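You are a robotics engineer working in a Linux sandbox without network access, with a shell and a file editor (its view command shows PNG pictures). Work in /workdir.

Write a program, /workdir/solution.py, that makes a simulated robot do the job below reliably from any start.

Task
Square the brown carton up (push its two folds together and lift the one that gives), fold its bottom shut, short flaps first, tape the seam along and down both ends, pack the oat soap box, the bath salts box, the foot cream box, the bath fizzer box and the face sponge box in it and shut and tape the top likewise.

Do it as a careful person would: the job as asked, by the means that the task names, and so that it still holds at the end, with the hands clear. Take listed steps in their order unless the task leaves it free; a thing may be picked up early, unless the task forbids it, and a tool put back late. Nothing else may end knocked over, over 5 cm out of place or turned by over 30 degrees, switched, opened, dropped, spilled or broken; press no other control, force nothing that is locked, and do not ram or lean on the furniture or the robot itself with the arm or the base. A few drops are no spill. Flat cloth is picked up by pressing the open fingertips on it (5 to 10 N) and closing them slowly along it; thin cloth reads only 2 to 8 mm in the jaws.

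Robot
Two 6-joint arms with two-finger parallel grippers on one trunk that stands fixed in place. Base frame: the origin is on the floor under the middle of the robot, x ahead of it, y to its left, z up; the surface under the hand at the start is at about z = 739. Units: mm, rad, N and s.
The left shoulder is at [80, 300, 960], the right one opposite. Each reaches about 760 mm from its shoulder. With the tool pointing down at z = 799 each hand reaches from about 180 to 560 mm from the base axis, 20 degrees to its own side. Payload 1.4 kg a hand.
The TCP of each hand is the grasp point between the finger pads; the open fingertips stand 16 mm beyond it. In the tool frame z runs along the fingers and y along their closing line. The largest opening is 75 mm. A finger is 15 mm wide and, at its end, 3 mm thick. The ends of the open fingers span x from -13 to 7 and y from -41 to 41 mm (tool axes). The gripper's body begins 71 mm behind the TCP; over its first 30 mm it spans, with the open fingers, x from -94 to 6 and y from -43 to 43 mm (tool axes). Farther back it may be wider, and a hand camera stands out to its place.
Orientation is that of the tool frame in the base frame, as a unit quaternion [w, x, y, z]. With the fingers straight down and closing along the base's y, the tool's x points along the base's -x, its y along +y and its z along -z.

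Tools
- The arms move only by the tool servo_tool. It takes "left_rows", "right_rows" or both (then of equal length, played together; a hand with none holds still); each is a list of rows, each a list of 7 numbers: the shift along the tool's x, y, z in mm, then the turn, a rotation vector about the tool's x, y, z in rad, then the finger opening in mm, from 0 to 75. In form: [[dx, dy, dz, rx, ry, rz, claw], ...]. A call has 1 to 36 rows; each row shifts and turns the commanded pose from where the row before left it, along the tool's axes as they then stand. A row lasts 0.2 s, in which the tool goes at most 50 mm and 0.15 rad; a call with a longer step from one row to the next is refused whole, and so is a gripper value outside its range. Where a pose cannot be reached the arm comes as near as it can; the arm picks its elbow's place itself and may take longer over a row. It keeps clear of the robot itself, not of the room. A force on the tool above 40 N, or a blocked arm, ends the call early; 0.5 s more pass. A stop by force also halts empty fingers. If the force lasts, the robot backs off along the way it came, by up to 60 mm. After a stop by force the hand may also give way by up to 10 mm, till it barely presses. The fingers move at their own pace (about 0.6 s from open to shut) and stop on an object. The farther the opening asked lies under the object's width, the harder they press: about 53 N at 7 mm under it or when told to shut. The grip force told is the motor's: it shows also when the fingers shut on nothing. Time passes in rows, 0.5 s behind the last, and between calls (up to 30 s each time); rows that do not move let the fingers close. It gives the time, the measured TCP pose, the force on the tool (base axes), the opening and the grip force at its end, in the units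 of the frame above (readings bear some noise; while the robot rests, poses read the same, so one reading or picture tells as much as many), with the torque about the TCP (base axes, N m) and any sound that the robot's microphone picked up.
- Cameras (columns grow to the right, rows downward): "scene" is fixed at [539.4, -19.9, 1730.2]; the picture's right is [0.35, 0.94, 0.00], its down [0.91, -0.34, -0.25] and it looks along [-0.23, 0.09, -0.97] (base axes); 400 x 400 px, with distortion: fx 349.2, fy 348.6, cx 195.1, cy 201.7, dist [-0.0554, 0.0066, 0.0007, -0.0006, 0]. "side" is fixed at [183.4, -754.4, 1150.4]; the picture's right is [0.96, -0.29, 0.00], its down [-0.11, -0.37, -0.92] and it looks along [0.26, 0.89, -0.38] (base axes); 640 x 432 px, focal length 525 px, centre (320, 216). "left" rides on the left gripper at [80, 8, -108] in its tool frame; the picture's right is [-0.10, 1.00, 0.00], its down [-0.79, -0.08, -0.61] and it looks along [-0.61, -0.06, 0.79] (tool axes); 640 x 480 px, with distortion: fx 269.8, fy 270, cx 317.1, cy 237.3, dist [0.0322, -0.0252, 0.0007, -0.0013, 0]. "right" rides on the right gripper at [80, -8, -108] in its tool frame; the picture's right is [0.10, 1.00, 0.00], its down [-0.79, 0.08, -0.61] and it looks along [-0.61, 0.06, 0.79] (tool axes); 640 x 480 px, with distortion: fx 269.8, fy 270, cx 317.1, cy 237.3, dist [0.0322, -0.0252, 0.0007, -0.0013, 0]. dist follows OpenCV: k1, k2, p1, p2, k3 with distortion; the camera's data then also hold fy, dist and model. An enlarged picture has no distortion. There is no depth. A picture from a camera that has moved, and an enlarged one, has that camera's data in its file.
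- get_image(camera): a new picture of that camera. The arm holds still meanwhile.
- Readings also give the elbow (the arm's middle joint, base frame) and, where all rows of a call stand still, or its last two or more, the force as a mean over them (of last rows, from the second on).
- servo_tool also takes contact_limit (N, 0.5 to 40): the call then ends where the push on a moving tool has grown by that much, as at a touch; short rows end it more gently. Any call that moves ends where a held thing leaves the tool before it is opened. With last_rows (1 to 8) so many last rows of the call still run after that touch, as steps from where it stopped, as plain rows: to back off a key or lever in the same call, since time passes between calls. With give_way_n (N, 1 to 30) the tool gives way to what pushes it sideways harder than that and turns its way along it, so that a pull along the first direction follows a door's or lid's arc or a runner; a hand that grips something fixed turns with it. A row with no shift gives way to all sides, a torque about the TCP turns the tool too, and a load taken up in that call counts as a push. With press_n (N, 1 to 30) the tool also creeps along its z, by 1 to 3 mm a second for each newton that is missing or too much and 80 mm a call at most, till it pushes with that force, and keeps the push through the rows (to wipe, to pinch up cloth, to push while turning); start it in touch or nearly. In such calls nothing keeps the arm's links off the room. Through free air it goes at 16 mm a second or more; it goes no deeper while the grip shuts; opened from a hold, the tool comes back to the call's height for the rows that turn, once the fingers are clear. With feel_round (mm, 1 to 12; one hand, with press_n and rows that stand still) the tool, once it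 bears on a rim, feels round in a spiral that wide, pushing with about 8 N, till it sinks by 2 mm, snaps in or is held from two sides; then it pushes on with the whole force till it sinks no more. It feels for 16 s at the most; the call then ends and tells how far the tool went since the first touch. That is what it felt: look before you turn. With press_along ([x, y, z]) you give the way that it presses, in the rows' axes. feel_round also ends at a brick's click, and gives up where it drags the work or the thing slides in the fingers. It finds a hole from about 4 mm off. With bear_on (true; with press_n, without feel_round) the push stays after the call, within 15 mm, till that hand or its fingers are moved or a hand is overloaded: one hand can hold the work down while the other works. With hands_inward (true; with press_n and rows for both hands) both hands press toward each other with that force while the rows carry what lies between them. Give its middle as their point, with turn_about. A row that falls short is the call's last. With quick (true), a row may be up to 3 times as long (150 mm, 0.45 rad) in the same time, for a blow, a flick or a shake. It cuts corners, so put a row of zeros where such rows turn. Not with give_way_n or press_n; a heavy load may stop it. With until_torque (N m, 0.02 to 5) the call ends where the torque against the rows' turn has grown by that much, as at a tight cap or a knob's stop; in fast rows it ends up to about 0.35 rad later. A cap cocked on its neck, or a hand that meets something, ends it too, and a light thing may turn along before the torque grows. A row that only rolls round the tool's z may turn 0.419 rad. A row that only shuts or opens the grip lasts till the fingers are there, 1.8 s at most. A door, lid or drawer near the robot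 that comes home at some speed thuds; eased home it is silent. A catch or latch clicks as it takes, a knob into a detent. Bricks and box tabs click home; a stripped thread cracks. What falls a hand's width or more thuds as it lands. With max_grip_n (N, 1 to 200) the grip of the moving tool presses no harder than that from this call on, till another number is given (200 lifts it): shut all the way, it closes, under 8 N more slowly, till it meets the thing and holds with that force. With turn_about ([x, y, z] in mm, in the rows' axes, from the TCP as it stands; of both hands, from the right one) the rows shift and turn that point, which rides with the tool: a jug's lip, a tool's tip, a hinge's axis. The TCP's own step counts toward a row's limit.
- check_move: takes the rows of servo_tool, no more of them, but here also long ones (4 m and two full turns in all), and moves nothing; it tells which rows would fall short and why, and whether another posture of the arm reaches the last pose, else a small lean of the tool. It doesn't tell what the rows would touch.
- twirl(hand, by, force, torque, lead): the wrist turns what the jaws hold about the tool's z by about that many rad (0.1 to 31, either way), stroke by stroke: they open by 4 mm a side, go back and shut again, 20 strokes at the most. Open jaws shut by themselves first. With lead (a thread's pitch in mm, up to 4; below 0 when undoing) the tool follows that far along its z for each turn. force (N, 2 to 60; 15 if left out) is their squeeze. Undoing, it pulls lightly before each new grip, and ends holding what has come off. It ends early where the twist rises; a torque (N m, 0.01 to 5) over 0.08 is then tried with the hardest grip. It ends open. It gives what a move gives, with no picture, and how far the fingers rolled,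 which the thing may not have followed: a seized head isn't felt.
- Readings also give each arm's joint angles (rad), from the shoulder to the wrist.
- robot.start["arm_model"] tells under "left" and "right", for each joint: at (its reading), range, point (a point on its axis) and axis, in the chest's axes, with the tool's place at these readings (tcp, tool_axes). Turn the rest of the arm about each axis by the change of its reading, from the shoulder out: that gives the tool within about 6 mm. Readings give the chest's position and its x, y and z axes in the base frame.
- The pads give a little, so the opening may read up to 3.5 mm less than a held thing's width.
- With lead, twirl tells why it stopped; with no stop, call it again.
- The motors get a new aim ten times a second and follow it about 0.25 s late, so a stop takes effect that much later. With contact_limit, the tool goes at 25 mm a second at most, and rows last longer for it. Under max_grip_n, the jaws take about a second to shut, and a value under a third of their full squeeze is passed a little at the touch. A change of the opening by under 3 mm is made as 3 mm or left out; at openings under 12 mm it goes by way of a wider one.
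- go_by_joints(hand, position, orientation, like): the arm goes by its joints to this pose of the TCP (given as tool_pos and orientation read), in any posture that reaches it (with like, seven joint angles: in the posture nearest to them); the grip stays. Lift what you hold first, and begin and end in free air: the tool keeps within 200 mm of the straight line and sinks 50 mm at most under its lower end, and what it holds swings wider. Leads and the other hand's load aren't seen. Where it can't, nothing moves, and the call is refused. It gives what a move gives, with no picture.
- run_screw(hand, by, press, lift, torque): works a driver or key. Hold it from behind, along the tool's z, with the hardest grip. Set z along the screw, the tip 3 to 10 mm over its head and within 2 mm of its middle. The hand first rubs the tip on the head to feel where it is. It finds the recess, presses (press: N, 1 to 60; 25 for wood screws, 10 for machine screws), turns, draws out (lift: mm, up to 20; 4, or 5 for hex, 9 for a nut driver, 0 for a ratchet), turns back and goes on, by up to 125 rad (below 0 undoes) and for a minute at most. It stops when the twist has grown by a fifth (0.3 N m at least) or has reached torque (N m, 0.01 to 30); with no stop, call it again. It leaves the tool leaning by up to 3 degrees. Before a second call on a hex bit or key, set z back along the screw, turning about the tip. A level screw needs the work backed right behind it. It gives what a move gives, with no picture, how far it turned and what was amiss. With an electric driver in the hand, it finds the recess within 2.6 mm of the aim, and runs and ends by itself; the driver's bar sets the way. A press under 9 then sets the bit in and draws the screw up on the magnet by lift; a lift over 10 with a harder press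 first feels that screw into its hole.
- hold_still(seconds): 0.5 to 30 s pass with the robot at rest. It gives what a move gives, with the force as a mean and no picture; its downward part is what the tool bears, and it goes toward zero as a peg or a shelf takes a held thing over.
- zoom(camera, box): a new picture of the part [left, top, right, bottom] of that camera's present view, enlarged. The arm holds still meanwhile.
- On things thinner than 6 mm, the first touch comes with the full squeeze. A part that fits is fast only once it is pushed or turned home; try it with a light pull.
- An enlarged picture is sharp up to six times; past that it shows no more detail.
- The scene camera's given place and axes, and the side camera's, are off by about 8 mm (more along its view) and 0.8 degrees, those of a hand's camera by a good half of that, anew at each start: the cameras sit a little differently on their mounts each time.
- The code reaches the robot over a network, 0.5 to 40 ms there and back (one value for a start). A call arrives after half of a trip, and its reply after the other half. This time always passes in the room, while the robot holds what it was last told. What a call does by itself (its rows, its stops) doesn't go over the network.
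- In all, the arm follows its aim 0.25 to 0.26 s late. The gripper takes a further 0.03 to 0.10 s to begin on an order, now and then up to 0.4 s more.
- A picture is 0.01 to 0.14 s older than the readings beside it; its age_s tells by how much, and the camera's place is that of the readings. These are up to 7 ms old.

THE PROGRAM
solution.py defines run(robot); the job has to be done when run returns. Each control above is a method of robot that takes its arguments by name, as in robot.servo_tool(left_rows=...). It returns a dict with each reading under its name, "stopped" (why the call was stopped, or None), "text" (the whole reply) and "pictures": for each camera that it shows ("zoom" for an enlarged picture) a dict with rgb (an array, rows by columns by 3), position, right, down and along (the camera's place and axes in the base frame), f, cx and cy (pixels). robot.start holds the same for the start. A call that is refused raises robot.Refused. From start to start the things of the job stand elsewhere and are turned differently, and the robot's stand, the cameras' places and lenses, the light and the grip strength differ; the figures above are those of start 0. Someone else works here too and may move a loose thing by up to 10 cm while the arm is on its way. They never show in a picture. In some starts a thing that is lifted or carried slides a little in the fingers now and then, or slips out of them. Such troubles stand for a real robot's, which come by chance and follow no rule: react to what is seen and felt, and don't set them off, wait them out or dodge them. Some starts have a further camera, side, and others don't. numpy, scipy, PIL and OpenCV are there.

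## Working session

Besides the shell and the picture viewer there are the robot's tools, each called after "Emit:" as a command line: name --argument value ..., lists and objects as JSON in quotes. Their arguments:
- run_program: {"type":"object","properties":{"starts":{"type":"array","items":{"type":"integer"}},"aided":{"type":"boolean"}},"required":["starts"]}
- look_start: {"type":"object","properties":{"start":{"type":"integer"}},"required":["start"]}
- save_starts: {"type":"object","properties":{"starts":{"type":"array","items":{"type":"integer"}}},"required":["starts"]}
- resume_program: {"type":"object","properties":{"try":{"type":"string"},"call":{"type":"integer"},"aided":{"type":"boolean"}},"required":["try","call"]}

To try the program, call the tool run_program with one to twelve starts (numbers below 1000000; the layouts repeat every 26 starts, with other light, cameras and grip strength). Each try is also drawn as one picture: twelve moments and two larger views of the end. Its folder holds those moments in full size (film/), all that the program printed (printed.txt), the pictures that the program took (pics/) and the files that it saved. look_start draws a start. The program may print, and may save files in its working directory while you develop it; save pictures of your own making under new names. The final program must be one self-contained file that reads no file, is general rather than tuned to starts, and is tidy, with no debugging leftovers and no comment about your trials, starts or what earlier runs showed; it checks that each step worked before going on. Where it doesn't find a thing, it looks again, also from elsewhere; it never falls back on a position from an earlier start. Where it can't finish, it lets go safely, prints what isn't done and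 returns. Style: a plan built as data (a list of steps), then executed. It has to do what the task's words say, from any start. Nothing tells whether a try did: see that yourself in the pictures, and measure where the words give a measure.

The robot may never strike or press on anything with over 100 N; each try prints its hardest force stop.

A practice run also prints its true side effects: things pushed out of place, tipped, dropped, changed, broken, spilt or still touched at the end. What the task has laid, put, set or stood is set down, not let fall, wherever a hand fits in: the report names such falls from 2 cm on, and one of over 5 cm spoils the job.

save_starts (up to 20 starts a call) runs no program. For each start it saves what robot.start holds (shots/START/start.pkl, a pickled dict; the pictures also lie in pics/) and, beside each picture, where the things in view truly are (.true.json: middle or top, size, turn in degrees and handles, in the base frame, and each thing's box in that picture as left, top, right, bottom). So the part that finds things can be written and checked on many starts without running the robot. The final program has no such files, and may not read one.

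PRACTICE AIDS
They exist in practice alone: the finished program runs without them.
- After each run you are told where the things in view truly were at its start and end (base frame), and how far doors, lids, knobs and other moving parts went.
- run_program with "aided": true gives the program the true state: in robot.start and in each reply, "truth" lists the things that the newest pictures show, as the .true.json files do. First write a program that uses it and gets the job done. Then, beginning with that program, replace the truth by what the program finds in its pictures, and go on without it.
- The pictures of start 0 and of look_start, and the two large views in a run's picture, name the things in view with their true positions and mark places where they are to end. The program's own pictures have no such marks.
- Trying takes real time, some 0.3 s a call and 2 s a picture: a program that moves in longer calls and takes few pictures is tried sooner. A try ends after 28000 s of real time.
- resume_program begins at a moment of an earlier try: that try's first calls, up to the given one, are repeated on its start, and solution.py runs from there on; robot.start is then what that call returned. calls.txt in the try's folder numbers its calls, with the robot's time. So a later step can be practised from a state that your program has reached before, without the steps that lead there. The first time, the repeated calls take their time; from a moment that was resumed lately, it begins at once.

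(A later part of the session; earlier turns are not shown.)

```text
start 132: the program ran to its end; ended at 1718 s after 918 calls; force stops 0; side effects: none; picture: runs/122_start132/film.png
truly, at the start (base frame, mm): oat soap box middle [415.0, 304.0, 760.0], turned -89.0 degrees; brown carton inside top [429.0, -89.0, 815.0], turned -86.0 degrees; bath salts box middle [505.0, 306.0, 763.0], turned -84.0 degrees; foot cream box middle [465.0, 207.0, 760.0], turned -175.0 degrees; bath fizzer box middle [422.0, 125.0, 764.0], turned 179.0 degrees; face sponge box middle [512.0, 131.0, 759.0], turned -172.0 degrees; brown carton left bottom flap middle [386.0, -57.0, 745.0], turned to 0.0 degrees (shut 90.0, open 0.0); brown carton front bottom flap middle [385.0, -92.0, 738.0], turned to 0.0 degrees (shut 90.0, open 0.0); brown carton back bottom flap middle [397.0, -242.0, 748.0], turned to 0.0 degrees (shut 90.0, open 0.0); brown carton left wall middle [471.0, -50.0, 745.0], turned to 2.0 degrees (shut 90.0, open 0.0); brown carton right bottom flap middle [403.0, -276.0, 741.0], turned to -0.0 degrees (shut 90.0, open 0.0); brown carton back wall middle [485.0, -235.0, 748.0], turned to 178.0 degrees (shut 90.0, open 0.0); gift tray middle [464.0, 221.0, 743.0], turned -177.0 degrees; brown carton left top flap middle [556.0, -44.0, 745.0], turned to 0.0 degrees (shut 90.0, open 0.0); brown carton right wall middle [488.0, -270.0, 741.0], turned to 2.0 degrees (shut 90.0, open 0.0); brown carton front top flap middle [562.0, -79.0, 738.0], turned to 0.0 degrees (shut 90.0, open 0.0)
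truly, at the end (base frame, mm): brown carton middle [508.0, -98.0, 789.0], turned -63.0 degrees; oat soap box middle [397.0, -158.0, 760.0], turned 117.0 degrees; brown carton inside top [440.0, -133.0, 744.0], turned -63.0 degrees; bath salts box middle [484.0, -111.0, 763.0], turned 117.0 degrees; foot cream box middle [435.0, -135.0, 760.0], turned -63.0 degrees; bath fizzer box middle [413.0, -146.0, 796.0], turned -64.0 degrees; face sponge box middle [475.0, -118.0, 797.0], turned 28.0 degrees; brown carton back top flap middle [405.0, -152.0, 840.0], turned to 90.3 degrees (shut 90.0, open 0.0); brown carton back wall middle [371.0, -169.0, 789.0], turned to 90.4 degrees (shut 90.0, open 0.0); brown carton right top flap middle [473.0, -199.0, 836.0], turned to 90.1 degrees (shut 90.0, open 0.0); brown carton left top flap middle [406.0, -68.0, 836.0], turned to 90.1 degrees (shut 90.0, open 0.0); brown carton front top flap middle [474.0, -116.0, 840.0], turned to 90.3 degrees (shut 90.0, open 0.0); brown carton right wall middle [491.0, -233.0, 789.0], turned to 89.6 degrees (shut 90.0, open 0.0); gift tray middle [464.0, 222.0, 743.0], turned -177.0 degrees; brown carton back bottom flap middle [405.0, -152.0, 738.0], turned to 90.0 degrees (shut 90.0, open 0.0); brown carton left wall middle [389.0, -34.0, 789.0], turned to 89.6 degrees (shut 90.0, open 0.0)
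truly, parts that move: brown carton left bottom flap turns from 90 (shut) to 0 (open) degrees: 0 at the start, 0 to 145.4 on the way, 89.7 at the end; brown carton front bottom flap turns from 90 (shut) to 0 (open) degrees: 0 at the start, -0.2 to 90.3 on the way, 90 at the end; brown carton back bottom flap turns from 90 (shut) to 0 (open) degrees: 0 at the start, -1.6 to 90.3 on the way, 90 at the end; brown carton left wall turns from 90 (shut) to 0 (open) degrees: 2 at the start, 2 to 135 on the way, 89.6 at the end; brown carton right bottom flap turns from 90 (shut) to 0 (open) degrees: -0 at the start, -0.3 to 143.5 on the way, 89.7 at the end; brown carton back wall turns from 90 (shut) to 0 (open) degrees: 178 at the start, 45 to 178 on the way, 90.4 at the end; brown carton left top flap turns from 90 (shut) to 0 (open) degrees: 0 at the start, 0 to 146 on the way, 90.1 at the end; brown carton right wall turns from 90 (shut) to 0 (open) degrees: 2 at the start, 2 to 135 on the way, 89.6 at the end
[12] something is in the way in the carton
last step 19

start 133: the program ran to its end; ended at 1422 s after 710 calls; force stops 0; side effects: none; picture: runs/122_start133/film.png
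truly, at the start (base frame, mm): oat soap box middle [534.0, 258.0, 755.0], turned -94.0 degrees; brown carton inside top [526.0, -128.0, 810.0], turned -79.0 degrees; bath salts box middle [624.0, 254.0, 758.0], turned -89.0 degrees; foot cream box middle [576.0, 158.0, 755.0], turned -180.0 degrees; bath fizzer box middle [528.0, 80.0, 759.0], turned 174.0 degrees; face sponge box middle [618.0, 79.0, 754.0], turned -177.0 degrees; brown carton left bottom flap middle [480.0, -101.0, 740.0], turned to 0.0 degrees (shut 90.0, open 0.0); brown carton front bottom flap middle [483.0, -136.0, 734.0], turned to 0.0 degrees (shut 90.0, open 0.0); gift tray middle [577.0, 172.0, 738.0], turned 178.0 degrees; brown carton left wall middle [564.0, -85.0, 740.0], turned to 2.0 degrees (shut 90.0, open 0.0); brown carton back bottom flap middle [511.0, -284.0, 743.0], turned to 0.0 degrees (shut 90.0, open 0.0); brown carton right bottom flap middle [521.0, -318.0, 736.0], turned to -0.0 degrees (shut 90.0, open 0.0)
truly, at the end (base frame, mm): brown carton middle [527.0, -104.0, 784.0], turned -113.0 degrees; oat soap box middle [535.0, 267.0, 755.0], turned -93.0 degrees; brown carton inside top [457.0, -74.0, 740.0], turned -113.0 degrees; bath salts box middle [625.0, 264.0, 758.0], turned -88.0 degrees; foot cream box middle [579.0, 167.0, 755.0], turned -179.0 degrees; bath fizzer box middle [535.0, 101.0, 759.0], turned 180.0 degrees; face sponge box middle [622.0, 90.0, 754.0], turned -176.0 degrees; gift tray middle [579.0, 181.0, 738.0], turned 179.0 degrees; brown carton left top flap middle [499.0, 28.0, 869.0], turned to 0.5 degrees (shut 90.0, open 0.0); brown carton left wall middle [500.0, 28.0, 784.0], turned to 89.3 degrees (shut 90.0, open 0.0); brown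 carton right top flap middle [413.0, -178.0, 869.0], turned to -0.0 degrees (shut 90.0, open 0.0); brown carton left bottom flap middle [485.0, -7.0, 737.0], turned to 89.9 degrees (shut 90.0, open 0.0); brown carton back top flap middle [385.0, -46.0, 873.0], turned to 0.7 degrees (shut 90.0, open 0.0); brown carton right wall middle [413.0, -178.0, 784.0], turned to 89.3 degrees (shut 90.0, open 0.0); brown carton front top flap middle [527.0, -104.0, 873.0], turned to 1.0 degrees (shut 90.0, open 0.0); brown carton front bottom flap middle [492.0, -89.0, 734.0], turned to 90.2 degrees (shut 90.0, open 0.0)
truly, parts that move: brown carton left bottom flap turns from 90 (shut) to 0 (open) degrees: 0 at the start, -0.1 to 143 on the way, 89.9 at the end; brown carton front bottom flap turns from 90 (shut) to 0 (open) degrees: 0 at the start, 0 to 90.3 on the way, 90.2 at the end; brown carton left wall turns from 90 (shut) to 0 (open) degrees: 2 at the start, 2 to 135 on the way, 89.3 at the end; brown carton back bottom flap turns from 90 (shut) to 0 (open) degrees: 0 at the start, -2.3 to 90.3 on the way, 90.2 at the end; brown carton right bottom flap turns from 90 (shut) to 0 (open) degrees: -0 at the start, -0.1 to 146 on the way, 89.9 at the end; brown carton left top flap turns from 90 (shut) to 0 (open) degrees: 0 at the start, 0 to 0.5 on the way, 0.5 at the end; brown carton front top flap turns from 90 (shut) to 0 (open) degrees: 0 at the start, -1.6 to 1.5 on the way, 1 at the end; brown carton back wall turns from 90 (shut) to 0 (open) degrees: 178 at the start, 45 to 178 on the way, 90.7 at the end
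[1] a fingertip has slipped over its fold
[9] the bath salts box has been moved out of the hand's reach
[9] the bath salts box has been moved out of the hand's reach
[9] the bath salts box has been moved out of the hand's reach
[9] the bath salts box has been moved out of the hand's reach
[9] the arms have no room for packing the bath salts box
[9] the bath salts box has been moved out of the hand's reach
[9] STOPPED
last step 9

start 134: the program ran to its end; ended at 1900 s after 954 calls; force stops 0; side effects: none; picture: runs/122_start134/film.png
truly, at the start (base frame, mm): brown carton middle [322.0, -82.0, 742.0], turned -93.0 degrees; oat soap box middle [433.0, 145.0, 763.0], turned 3.0 degrees; brown carton inside top [278.0, -79.0, 819.0], turned -93.0 degrees; bath salts box middle [427.0, 235.0, 766.0], turned 8.0 degrees; foot cream box middle [527.0, 199.0, 763.0], turned -83.0 degrees; bath fizzer box middle [611.0, 160.0, 767.0], turned -89.0 degrees; face sponge box middle [601.0, 250.0, 762.0], turned -80.0 degrees; brown carton left wall middle [324.0, -47.0, 749.0], turned to 2.0 degrees (shut 90.0, open 0.0); brown carton left bottom flap middle [239.0, -42.0, 749.0], turned to 0.0 degrees (shut 90.0, open 0.0); brown carton front bottom flap middle [233.0, -77.0, 742.0], turned to 0.0 degrees (shut 90.0, open 0.0); brown carton left top flap middle [409.0, -52.0, 749.0], turned to 0.0 degrees (shut 90.0, open 0.0); brown carton front top flap middle [411.0, -87.0, 742.0], turned to 0.0 degrees (shut 90.0, open 0.0); brown carton back wall middle [313.0, -232.0, 751.0], turned to 178.0 degrees (shut 90.0, open 0.0); brown carton back bottom flap middle [224.0, -226.0, 751.0], turned to 0.0 degrees (shut 90.0, open 0.0);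 brown carton back top flap middle [402.0, -237.0, 751.0], turned to 0.0 degrees (shut 90.0, open 0.0); gift tray middle [513.0, 198.0, 747.0], turned -85.0 degrees
truly, at the end (base frame, mm): brown carton middle [365.0, -151.0, 793.0], turned 119.0 degrees; oat soap box middle [390.0, -139.0, 764.0], turned -61.0 degrees; bath salts box middle [475.0, -88.0, 767.0], turned -61.0 degrees; foot cream box middle [431.0, -115.0, 764.0], turned -61.0 degrees; bath fizzer box middle [400.0, -136.0, 800.0], turned 119.0 degrees; face sponge box middle [465.0, -97.0, 801.0], turned -60.0 degrees; brown carton front top flap middle [398.0, -133.0, 843.0], turned to 90.3 degrees (shut 90.0, open 0.0); brown carton left top flap middle [468.0, -179.0, 840.0], turned to 90.0 degrees (shut 90.0, open 0.0); brown carton right top flap middle [396.0, -50.0, 840.0], turned to 90.0 degrees (shut 90.0, open 0.0); red tape gun middle [248.0, -512.0, 776.0], turned -17.0 degrees; brown carton back top flap middle [466.0, -96.0, 843.0], turned to 90.3 degrees (shut 90.0, open 0.0); brown carton left wall middle [487.0, -212.0, 793.0], turned to 90.1 degrees (shut 90.0, open 0.0); brown carton front bottom flap middle [398.0, -133.0, 742.0], turned to 90.0 degrees (shut 90.0, open 0.0); tape tray middle [263.0, -522.0, 747.0], turned -110.0 degrees; brown carton left bottom flap middle [468.0, -179.0, 746.0], turned to 89.7 degrees (shut 90.0, open 0.0); brown carton right wall middle [378.0, -16.0, 793.0], turned to 90.1 degrees (shut 90.0, open 0.0)
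truly, parts that move: brown carton left wall turns from 90 (shut) to 0 (open) degrees: 2 at the start, 2 to 135 on the way, 90.1 at the end; brown carton left bottom flap turns from 90 (shut) to 0 (open) degrees: 0 at the start, 0 to 143.3 on the way, 89.7 at the end; brown carton front bottom flap turns from 90 (shut) to 0 (open) degrees: 0 at the start, 0 to 90.3 on the way, 90 at the end; brown carton left top flap turns from 90 (shut) to 0 (open) degrees: 0 at the start, -0.7 to 143.6 on the way, 90 at the end; brown carton front top flap turns from 90 (shut) to 0 (open) degrees: 0 at the start, -1.4 to 90.3 on the way, 90.3 at the end; brown carton back wall turns from 90 (shut) to 0 (open) degrees: 178 at the start, 45 to 178 on the way, 89.9 at the end; brown carton back bottom flap turns from 90 (shut) to 0 (open) degrees: 0 at the start, -2.4 to 90.3 on the way, 90 at the end; brown carton back top flap turns from 90 (shut) to 0 (open) degrees: 0 at the start, -1.7 to 90.3 on the way, 90.3 at the end
last step 19

start 140: the program ran to its end; ended at 21 s after 33 calls; force stops 0; side effects: none; picture: runs/122_start140/film.png
truly, at the start (base frame, mm): brown carton middle [402.0, 141.0, 738.0], turned -28.0 degrees; oat soap box middle [367.0, 489.0, 760.0], turned 147.0 degrees; brown carton inside top [381.0, 102.0, 815.0], turned -28.0 degrees; bath salts box middle [319.0, 413.0, 763.0], turned 152.0 degrees; foot cream box middle [259.0, 502.0, 760.0], turned 61.0 degrees; bath fizzer box middle [215.0, 583.0, 764.0], turned 55.0 degrees; face sponge box middle [170.0, 505.0, 759.0], turned 64.0 degrees; brown carton left bottom flap middle [331.0, 82.0, 745.0], turned to 0.0 degrees (shut 90.0, open 0.0); brown carton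 front bottom flap middle [360.0, 63.0, 738.0], turned to 0.0 degrees (shut 90.0, open 0.0); brown carton left wall middle [371.0, 158.0, 745.0], turned to 2.0 degrees (shut 90.0, open 0.0); gift tray middle [271.0, 495.0, 743.0], turned 59.0 degrees; brown carton back bottom flap middle [493.0, -8.0, 748.0], turned to 0.0 degrees (shut 90.0, open 0.0); brown carton right bottom flap middle [525.0, -21.0, 741.0], turned to -0.0 degrees (shut 90.0, open 0.0); brown carton back wall middle [534.0, 71.0, 748.0], turned to 178.0 degrees (shut 90.0, open 0.0); brown carton left top flap middle [410.0, 233.0, 745.0], turned to 0.0 degrees (shut 90.0, open 0.0); brown carton front top flap middle [443.0, 220.0, 738.0], turned to 0.0 degrees (shut 90.0, open 0.0)
truly, at the end (base frame, mm): brown carton middle [402.0, 141.0, 738.0], turned -28.0 degrees; oat soap box middle [367.0, 489.0, 760.0], turned 147.0 degrees; brown carton inside top [381.0, 102.0, 815.0], turned -28.0 degrees; bath salts box middle [319.0, 413.0, 763.0], turned 152.0 degrees; foot cream box middle [259.0, 502.0, 760.0], turned 61.0 degrees; bath fizzer box middle [215.0, 583.0, 764.0], turned 55.0 degrees; face sponge box middle [170.0, 505.0, 759.0], turned 64.0 degrees; gift tray middle [271.0, 495.0, 743.0], turned 59.0 degrees
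truly, parts that move: brown carton left bottom flap turns from 90 (shut) to 0 (open) degrees: 0 at the start, 0 to 0 on the way, 0 at the end; brown carton front bottom flap turns from 90 (shut) to 0 (open) degrees: 0 at the start, 0 to 0 on the way, 0 at the end; brown carton left wall turns from 90 (shut) to 0 (open) degrees: 2 at the start, 2 to 2 on the way, 2 at the end; brown carton back bottom flap turns from 90 (shut) to 0 (open) degrees: 0 at the start, 0 to 0 on the way, 0 at the end; brown carton right bottom flap turns from 90 (shut) to 0 (open) degrees: -0 at the start, -0 to -0 on the way, -0 at the end; brown carton back wall turns from 90 (shut) to 0 (open) degrees: 178 at the start, 178 to 178 on the way, 178 at the end; brown carton left top flap turns from 90 (shut) to 0 (open) degrees: 0 at the start, 0 to 0 on the way, 0 at the end; brown carton front top flap turns from 90 (shut) to 0 (open) degrees: 0 at the start, 0 to 0 on the way, 0 at the end
[0] no free way for the left arm
[0] no free way for the left arm
[0] no free way for the left arm
[0] no free way for the left arm
[0] no free way for the left arm
[0] no free way for the left arm
[0] STOPPED
last step 0

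start 141: the program ran to its end; ended at 1986 s after 1066 calls; force stops 0; side effects: none; picture: runs/122_start141/film.png
truly, at the start (base frame, mm): brown carton middle [415.0, -155.0, 733.0], turned -114.0 degrees; oat soap box middle [727.0, 118.0, 754.0], turned 104.0 degrees; brown carton inside top [374.0, -138.0, 809.0], turned -114.0 degrees; bath salts box middle [640.0, 95.0, 757.0], turned 109.0 degrees; foot cream box middle [657.0, 201.0, 754.0], turned 18.0 degrees; bath fizzer box middle [679.0, 290.0, 758.0], turned 12.0 degrees; face sponge box middle [593.0, 264.0, 753.0], turned 21.0 degrees; brown carton left bottom flap middle [351.0, -89.0, 739.0], turned to 0.0 degrees (shut 90.0, open 0.0); brown carton front bottom flap middle [334.0, -120.0, 733.0], turned to 0.0 degrees (shut 90.0, open 0.0); brown carton left wall middle [429.0, -123.0, 739.0], turned to 2.0 degrees (shut 90.0, open 0.0); brown carton left top flap middle [507.0, -158.0, 739.0], turned to 0.0 degrees (shut 90.0, open 0.0); brown carton back bottom flap middle [273.0, -257.0, 742.0], turned to 0.0 degrees (shut 90.0, open 0.0); brown carton back wall middle [355.0, -293.0, 742.0], turned to 178.0 degrees (shut 90.0, open 0.0); brown carton front top flap middle [496.0, -191.0, 733.0], turned to 0.0 degrees (shut 90.0, open 0.0); brown carton right bottom flap middle [263.0, -291.0, 735.0], turned to -0.0 degrees (shut 90.0, open 0.0); brown carton right wall middle [340.0, -325.0, 735.0], turned to 2.0 degrees (shut 90.0, open 0.0)
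truly, at the end (base frame, mm): brown carton middle [541.0, -42.0, 783.0], turned -50.0 degrees; oat soap box middle [438.0, -116.0, 752.0], turned 130.0 degrees; brown carton inside top [482.0, -92.0, 739.0], turned -50.0 degrees; bath salts box middle [519.0, -58.0, 757.0], turned -50.0 degrees; foot cream box middle [478.0, -92.0, 754.0], turned -50.0 degrees; bath fizzer box middle [461.0, -111.0, 790.0], turned 43.0 degrees; face sponge box middle [507.0, -68.0, 791.0], turned -50.0 degrees; brown carton back top flap middle [452.0, -116.0, 834.0], turned to 90.2 degrees (shut 90.0, open 0.0); brown carton back wall middle [423.0, -141.0, 783.0], turned to 89.8 degrees (shut 90.0, open 0.0); brown carton left top flap middle [434.0, -35.0, 830.0], turned to 90.1 degrees (shut 90.0, open 0.0); brown carton right top flap middle [530.0, -147.0, 830.0], turned to 90.1 degrees (shut 90.0, open 0.0); brown carton front top flap middle [512.0, -67.0, 834.0], turned to 90.3 degrees (shut 90.0, open 0.0); brown carton back bottom flap middle [452.0, -116.0, 733.0], turned to 90.0 degrees (shut 90.0, open 0.0); brown carton left wall middle [409.0, -6.0, 783.0], turned to 90.2 degrees (shut 90.0, open 0.0); brown carton right wall middle [554.0, -177.0, 783.0], turned to 90.2 degrees (shut 90.0, open 0.0); red tape gun middle [437.0, -544.0, 767.0], turned 2.0 degrees
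truly, parts that move: brown carton left bottom flap turns from 90 (shut) to 0 (open) degrees: 0 at the start, 0 to 145.2 on the way, 89.7 at the end; brown carton front bottom flap turns from 90 (shut) to 0 (open) degrees: 0 at the start, -0.6 to 90.3 on the way, 90 at the end; brown carton left wall turns from 90 (shut) to 0 (open) degrees: 2 at the start, 2 to 135 on the way, 90.2 at the end; brown carton left top flap turns from 90 (shut) to 0 (open) degrees: 0 at the start, -1.5 to 146 on the way, 90.1 at the end; brown carton back bottom flap turns from 90 (shut) to 0 (open) degrees: 0 at the start, -2.5 to 90.3 on the way, 90 at the end; brown carton back wall turns from 90 (shut) to 0 (open) degrees: 178 at the start, 45 to 178 on the way, 89.8 at the end; brown carton front top flap turns from 90 (shut) to 0 (open) degrees: 0 at the start, -1.7 to 90.3 on the way, 90.3 at the end; brown carton right bottom flap turns from 90 (shut) to 0 (open) degrees: -0 at the start, -0 to 143.7 on the way, 89.7 at the end
[12] something is in the way in the carton
last step 19

start 145: the program ran to its end; ended at 1704 s after 912 calls; force stops 0; side effects: none; picture: runs/122_start145/film.png
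truly, at the start (base frame, mm): brown carton middle [437.0, -17.0, 733.0], turned -82.0 degrees; oat soap box middle [320.0, 331.0, 754.0], turned -66.0 degrees; brown carton inside top [393.0, -23.0, 810.0], turned -82.0 degrees; bath salts box middle [402.0, 368.0, 757.0], turned -61.0 degrees; foot cream box middle [403.0, 261.0, 754.0], turned -152.0 degrees; bath fizzer box middle [397.0, 169.0, 758.0], turned -158.0 degrees; face sponge box middle [477.0, 210.0, 753.0], turned -149.0 degrees; brown carton left bottom flap middle [349.0, 7.0, 740.0], turned to 0.0 degrees (shut 90.0, open 0.0); brown carton front bottom flap middle [349.0, -29.0, 733.0], turned to 0.0 degrees (shut 90.0, open 0.0); gift tray middle [397.0, 274.0, 738.0], turned -154.0 degrees; brown carton back bottom flap middle [369.0, -177.0, 742.0], turned to 0.0 degrees (shut 90.0, open 0.0); brown carton left wall middle [433.0, 18.0, 740.0], turned to 2.0 degrees (shut 90.0, open 0.0); brown carton right bottom flap middle [378.0, -212.0, 736.0], turned to -0.0 degrees (shut 90.0, open 0.0); brown carton back wall middle [457.0, -165.0, 742.0], turned to 178.0 degrees (shut 90.0, open 0.0); brown carton right wall middle [462.0, -200.0, 736.0], turned to 2.0 degrees (shut 90.0, open 0.0); brown carton left top flap middle [517.0, 29.0, 740.0], turned to 0.0 degrees (shut 90.0, open 0.0)
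truly, at the end (base frame, mm): brown carton middle [528.0, -76.0, 784.0], turned -57.0 degrees; oat soap box middle [421.0, -142.0, 755.0], turned -57.0 degrees; brown carton inside top [464.0, -118.0, 739.0], turned -57.0 degrees; bath salts box middle [505.0, -91.0, 758.0], turned -57.0 degrees; foot cream box middle [462.0, -117.0, 755.0], turned 122.0 degrees; bath fizzer box middle [438.0, -134.0, 791.0], turned 123.0 degrees; face sponge box middle [494.0, -96.0, 792.0], turned 122.0 degrees; brown carton back top flap middle [432.0, -140.0, 834.0], turned to 90.3 degrees (shut 90.0, open 0.0); brown carton back wall middle [399.0, -160.0, 784.0], turned to 90.6 degrees (shut 90.0, open 0.0); gift tray middle [397.0, 274.0, 738.0], turned -154.0 degrees; brown carton right top flap middle [503.0, -181.0, 831.0], turned to 90.1 degrees (shut 90.0, open 0.0); brown carton left top flap middle [424.0, -56.0, 831.0], turned to 90.1 degrees (shut 90.0, open 0.0); brown carton front top flap middle [496.0, -97.0, 834.0], turned to 90.3 degrees (shut 90.0, open 0.0); brown carton back bottom flap middle [432.0, -140.0, 733.0], turned to 90.0 degrees (shut 90.0, open 0.0); brown carton right wall middle [524.0, -213.0, 784.0], turned to 89.4 degrees (shut 90.0, open 0.0); red tape gun middle [465.0, -425.0, 767.0], turned 11.0 degrees
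truly, parts that move: brown carton left bottom flap turns from 90 (shut) to 0 (open) degrees: 0 at the start, 0 to 145.1 on the way, 89.7 at the end; brown carton front bottom flap turns from 90 (shut) to 0 (open) degrees: 0 at the start, -0.5 to 90.3 on the way, 90 at the end; brown carton back bottom flap turns from 90 (shut) to 0 (open) degrees: 0 at the start, -2.9 to 90.3 on the way, 90 at the end; brown carton left wall turns from 90 (shut) to 0 (open) degrees: 2 at the start, 2 to 135 on the way, 89.4 at the end; brown carton right bottom flap turns from 90 (shut) to 0 (open) degrees: -0 at the start, -0 to 143.9 on the way, 89.7 at the end; brown carton back wall turns from 90 (shut) to 0 (open) degrees: 178 at the start, 45 to 178 on the way, 90.6 at the end; brown carton right wall turns from 90 (shut) to 0 (open) degrees: 2 at the start, 2 to 135 on the way, 89.4 at the end; brown carton left top flap turns from 90 (shut) to 0 (open) degrees: 0 at the start, 0 to 145.8 on the way, 90.1 at the end
last step 19

start 147: the program ran to its end; ended at 1230 s after 608 calls; force stops 0; side effects: parcel gun is still touched; picture: runs/122_start147/film.png
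truly, at the start (base frame, mm): brown carton middle [542.0, 200.0, 749.0], turned -56.0 degrees; oat soap box middle [462.0, 483.0, 771.0], turned -150.0 degrees; brown carton inside top [506.0, 175.0, 826.0], turned -56.0 degrees; bath salts box middle [507.0, 405.0, 774.0], turned -145.0 degrees; foot cream box middle [401.0, 393.0, 771.0], turned 124.0 degrees; bath fizzer box middle [309.0, 390.0, 775.0], turned 118.0 degrees; face sponge box middle [358.0, 314.0, 770.0], turned 127.0 degrees; gift tray middle [413.0, 400.0, 754.0], turned 122.0 degrees; brown carton left bottom flap middle [453.0, 181.0, 756.0], turned to 0.0 degrees (shut 90.0, open 0.0); brown carton left wall middle [523.0, 229.0, 756.0], turned to 2.0 degrees (shut 90.0, open 0.0); brown carton front bottom flap middle [469.0, 150.0, 749.0], turned to 0.0 degrees (shut 90.0, open 0.0); brown carton left top flap middle [593.0, 277.0, 756.0], turned to 0.0 degrees (shut 90.0, open 0.0); brown carton back bottom flap middle [554.0, 26.0, 759.0], turned to 0.0 degrees (shut 90.0, open 0.0); brown carton right bottom flap middle [577.0, 0.0, 752.0], turned to -0.0 degrees (shut 90.0, open 0.0); brown carton front top flap middle [616.0, 251.0, 749.0], turned to 0.0 degrees (shut 90.0, open 0.0); brown carton back wall middle [627.0, 77.0, 759.0], turned to 178.0 degrees (shut 90.0, open 0.0)
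truly, at the end (base frame, mm): brown carton middle [519.0, -11.0, 874.0], turned -25.0 degrees; oat soap box middle [462.0, 483.0, 771.0], turned -150.0 degrees; brown carton inside top [551.0, 59.0, 919.0], turned -25.0 degrees; bath salts box middle [506.0, 409.0, 774.0], turned -149.0 degrees; foot cream box middle [401.0, 393.0, 771.0], turned 124.0 degrees; bath fizzer box middle [309.0, 390.0, 775.0], turned 118.0 degrees; face sponge box middle [357.0, 317.0, 770.0], turned 125.0 degrees; red tape gun middle [675.0, -186.0, 847.0], turned 62.0 degrees; tape tray middle [782.0, -104.0, 754.0], turned -67.0 degrees; brown carton right wall middle [653.0, 12.0, 874.0], turned to 89.3 degrees (shut 90.0, open 0.0); brown carton right top flap middle [653.0, 12.0, 789.0], turned to 0.0 degrees (shut 90.0, open 0.0); brown carton front top flap middle [519.0, -10.0, 785.0], turned to 0.5 degrees (shut 90.0, open 0.0); brown carton right bottom flap middle [619.0, 28.0, 923.0], turned to 87.1 degrees (shut 90.0, open 0.0); brown carton front bottom flap middle [530.0, 14.0, 951.0], turned to 46.0 degrees (shut 90.0, open 0.0); brown carton left wall middle [450.0, 106.0, 874.0], turned to 89.3 degrees (shut 90.0, open 0.0); brown carton left bottom flap middle [485.0, 90.0, 923.0], turned to 87.1 degrees (shut 90.0, open 0.0)
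truly, parts that move: brown carton left bottom flap turns from 90 (shut) to 0 (open) degrees: 0 at the start, 0 to 142.8 on the way, 87.1 at the end; brown carton left wall turns from 90 (shut) to 0 (open) degrees: 2 at the start, 2 to 135 on the way, 89.3 at the end; brown carton front bottom flap turns from 90 (shut) to 0 (open) degrees: 0 at the start, 0 to 90.3 on the way, 46 at the end; brown carton left top flap turns from 90 (shut) to 0 (open) degrees: 0 at the start, 0 to 1.4 on the way, 1.3 at the end; brown carton back bottom flap turns from 90 (shut) to 0 (open) degrees: 0 at the start, -1.6 to 90.3 on the way, 46.1 at the end; brown carton right bottom flap turns from 90 (shut) to 0 (open) degrees: -0 at the start, -0.4 to 143.8 on the way, 87.1 at the end; brown carton front top flap turns from 90 (shut) to 0 (open) degrees: 0 at the start, -0.2 to 1.3 on the way, 0.5 at the end; brown carton back wall turns from 90 (shut) to 0 (open) degrees: 178 at the start, 45 to 178 on the way, 90.7 at the end
[6] the arms have no room for holding the flaps
[6] the arms have no room for holding the flaps
[6] the arms have no room for holding the flaps
[6] the arms have no room for holding the flaps
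[6] the arms have no room for holding the flaps
[6] the arms have no room for holding the flaps
[6] STOPPED
last step 6

start 149: the program ran to its end; ended at 1275 s after 757 calls; force stops 0; side effects: none; picture: runs/122_start149/film.png
truly, at the start (base frame, mm): brown carton middle [419.0, 148.0, 746.0], turned -47.0 degrees; oat soap box middle [163.0, 467.0, 767.0], turned -53.0 degrees; brown carton inside top [387.0, 118.0, 823.0], turned -47.0 degrees; bath salts box middle [235.0, 521.0, 770.0], turned -48.0 degrees; foot cream box middle [260.0, 417.0, 767.0], turned -139.0 degrees; bath fizzer box middle [274.0, 326.0, 771.0], turned -145.0 degrees; face sponge box middle [343.0, 384.0, 766.0], turned -136.0 degrees; brown carton front bottom flap middle [354.0, 88.0, 746.0], turned to 0.0 degrees (shut 90.0, open 0.0); brown carton left bottom flap middle [333.0, 116.0, 752.0], turned to 0.0 degrees (shut 90.0, open 0.0); gift tray middle [251.0, 428.0, 751.0], turned -141.0 degrees; brown carton back bottom flap middle [457.0, -22.0, 755.0], turned to 0.0 degrees (shut 90.0, open 0.0); brown carton left wall middle [395.0, 174.0, 752.0], turned to 2.0 degrees (shut 90.0, open 0.0); brown carton right bottom flap middle [483.0, -45.0, 749.0], turned to -0.0 degrees (shut 90.0, open 0.0); brown carton back wall middle [522.0, 39.0, 755.0], turned to 178.0 degrees (shut 90.0, open 0.0); brown carton right wall middle [546.0, 13.0, 749.0], turned to 2.0 degrees (shut 90.0, open 0.0); brown carton left top flap middle [458.0, 232.0, 752.0], turned to 0.0 degrees (shut 90.0, open 0.0)
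truly, at the end (base frame, mm): brown carton middle [550.0, 163.0, 797.0], turned -78.0 degrees; oat soap box middle [147.0, 454.0, 767.0], turned -51.0 degrees; brown carton inside top [475.0, 147.0, 752.0], turned -78.0 degrees; bath salts box middle [522.0, 158.0, 770.0], turned -77.0 degrees; foot cream box middle [260.0, 417.0, 767.0], turned -139.0 degrees; bath fizzer box middle [273.0, 328.0, 771.0], turned -147.0 degrees; face sponge box middle [343.0, 384.0, 766.0], turned -136.0 degrees; brown carton front top flap middle [550.0, 163.0, 885.0], turned to 0.3 degrees (shut 90.0, open 0.0); brown carton back top flap middle [400.0, 129.0, 885.0], turned to 0.2 degrees (shut 90.0, open 0.0); brown carton right top flap middle [499.0, 37.0, 882.0], turned to 0.0 degrees (shut 90.0, open 0.0); brown carton left top flap middle [452.0, 255.0, 882.0], turned to -0.0 degrees (shut 90.0, open 0.0); brown carton back wall middle [400.0, 129.0, 797.0], turned to 90.9 degrees (shut 90.0, open 0.0); brown carton right wall middle [499.0, 37.0, 797.0], turned to 89.1 degrees (shut 90.0, open 0.0); brown carton left wall middle [452.0, 255.0, 797.0], turned to 89.1 degrees (shut 90.0, open 0.0); brown carton front bottom flap middle [513.0, 155.0, 746.0], turned to 90.2 degrees (shut 90.0, open 0.0); brown carton back bottom flap middle [438.0, 137.0, 746.0], turned to 90.2 degrees (shut 90.0, open 0.0)
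truly, parts that move: brown carton front bottom flap turns from 90 (shut) to 0 (open) degrees: 0 at the start, 0 to 90.3 on the way, 90.2 at the end; brown carton left bottom flap turns from 90 (shut) to 0 (open) degrees: 0 at the start, 0 to 143.4 on the way, 89.9 at the end; brown carton back bottom flap turns from 90 (shut) to 0 (open) degrees: 0 at the start, -1.9 to 90.3 on the way, 90.2 at the end; brown carton left wall turns from 90 (shut) to 0 (open) degrees: 2 at the start, 2 to 135 on the way, 89.1 at the end; brown carton right bottom flap turns from 90 (shut) to 0 (open) degrees: -0 at the start, -0 to 145.8 on the way, 89.9 at the end; brown carton back wall turns from 90 (shut) to 0 (open) degrees: 178 at the start, 45 to 178 on the way, 90.9 at the end; brown carton right wall turns from 90 (shut) to 0 (open) degrees: 2 at the start, 2 to 135 on the way, 89.1 at the end; brown carton left top flap turns from 90 (shut) to 0 (open) degrees: 0 at the start, 0 to 0 on the way, -0 at the end
[11] the fingers have missed the oat soap box
[11] the arms have no room for packing the oat soap box
[11] the arms have no room for packing the oat soap box
[11] the arms have no room for packing the oat soap box
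[11] the arms have no room for packing the oat soap box
[11] the arms have no room for packing the oat soap box
[11] STOPPED
last step 11

start 153: the program ran to its end; ended at 1735 s after 948 calls; force stops 0; side effects: none; picture: runs/122_start153/film.png
truly, at the start (base frame, mm): brown carton middle [461.0, 232.0, 741.0], turned -47.0 degrees; oat soap box middle [254.0, 366.0, 762.0], turned 23.0 degrees; brown carton inside top [429.0, 202.0, 818.0], turned -47.0 degrees; bath salts box middle [217.0, 448.0, 765.0], turned 28.0 degrees; foot cream box middle [324.0, 449.0, 762.0], turned -63.0 degrees; bath fizzer box middle [416.0, 441.0, 766.0], turned -69.0 degrees; face sponge box middle [376.0, 522.0, 761.0], turned -60.0 degrees; gift tray middle [311.0, 443.0, 746.0], turned -65.0 degrees; brown carton left wall middle [437.0, 258.0, 747.0], turned to 2.0 degrees (shut 90.0, open 0.0); brown carton left top flap middle [499.0, 316.0, 747.0], turned to 0.0 degrees (shut 90.0, open 0.0); brown carton front bottom flap middle [397.0, 172.0, 741.0], turned to 0.0 degrees (shut 90.0, open 0.0); brown carton left bottom flap middle [375.0, 200.0, 747.0], turned to 0.0 degrees (shut 90.0, open 0.0); brown carton back bottom flap middle [499.0, 62.0, 750.0], turned to 0.0 degrees (shut 90.0, open 0.0); brown carton front top flap middle [526.0, 293.0, 741.0], turned to 0.0 degrees (shut 90.0, open 0.0); brown carton right bottom flap middle [526.0, 40.0, 744.0], turned to -0.0 degrees (shut 90.0, open 0.0); brown carton back wall middle [564.0, 123.0, 750.0], turned to 178.0 degrees (shut 90.0, open 0.0)
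truly, at the end (base frame, mm): brown carton middle [498.0, -12.0, 792.0], turned 159.0 degrees; oat soap box middle [502.0, 17.0, 761.0], turned -21.0 degrees; brown carton inside top [525.0, 60.0, 747.0], turned 159.0 degrees; bath salts box middle [541.0, 108.0, 765.0], turned 159.0 degrees; foot cream box middle [524.0, 60.0, 762.0], turned -22.0 degrees; bath fizzer box middle [512.0, 24.0, 798.0], turned -21.0 degrees; face sponge box middle [537.0, 97.0, 799.0], turned -21.0 degrees; gift tray middle [311.0, 443.0, 746.0], turned -65.0 degrees; brown carton right top flap middle [456.0, 86.0, 838.0], turned to 90.0 degrees (shut 90.0, open 0.0); brown carton right wall middle [421.0, 100.0, 792.0], turned to 89.7 degrees (shut 90.0, open 0.0); brown carton back top flap middle [539.0, 96.0, 842.0], turned to 90.3 degrees (shut 90.0, open 0.0); brown carton right bottom flap middle [456.0, 86.0, 745.0], turned to 89.7 degrees (shut 90.0, open 0.0); brown carton front top flap middle [512.0, 24.0, 842.0], turned to 90.3 degrees (shut 90.0, open 0.0); brown carton back wall middle [552.0, 132.0, 792.0], turned to 90.3 degrees (shut 90.0, open 0.0)
truly, parts that move: brown carton left wall turns from 90 (shut) to 0 (open) degrees: 2 at the start, 2 to 135 on the way, 89.7 at the end; brown carton left top flap turns from 90 (shut) to 0 (open) degrees: 0 at the start, 0 to 143.9 on the way, 90 at the end; brown carton front bottom flap turns from 90 (shut) to 0 (open) degrees: 0 at the start, 0 to 90.3 on the way, 90 at the end; brown carton left bottom flap turns from 90 (shut) to 0 (open) degrees: 0 at the start, 0 to 143.5 on the way, 89.7 at the end; brown carton back bottom flap turns from 90 (shut) to 0 (open) degrees: 0 at the start, -1.7 to 90.3 on the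 way, 90 at the end; brown carton front top flap turns from 90 (shut) to 0 (open) degrees: 0 at the start, -1.5 to 90.4 on the way, 90.3 at the end; brown carton right bottom flap turns from 90 (shut) to 0 (open) degrees: -0 at the start, -0 to 145.4 on the way, 89.7 at the end; brown carton back wall turns from 90 (shut) to 0 (open) degrees: 178 at the start, 45 to 178 on the way, 90.3 at the end
last step 19
```

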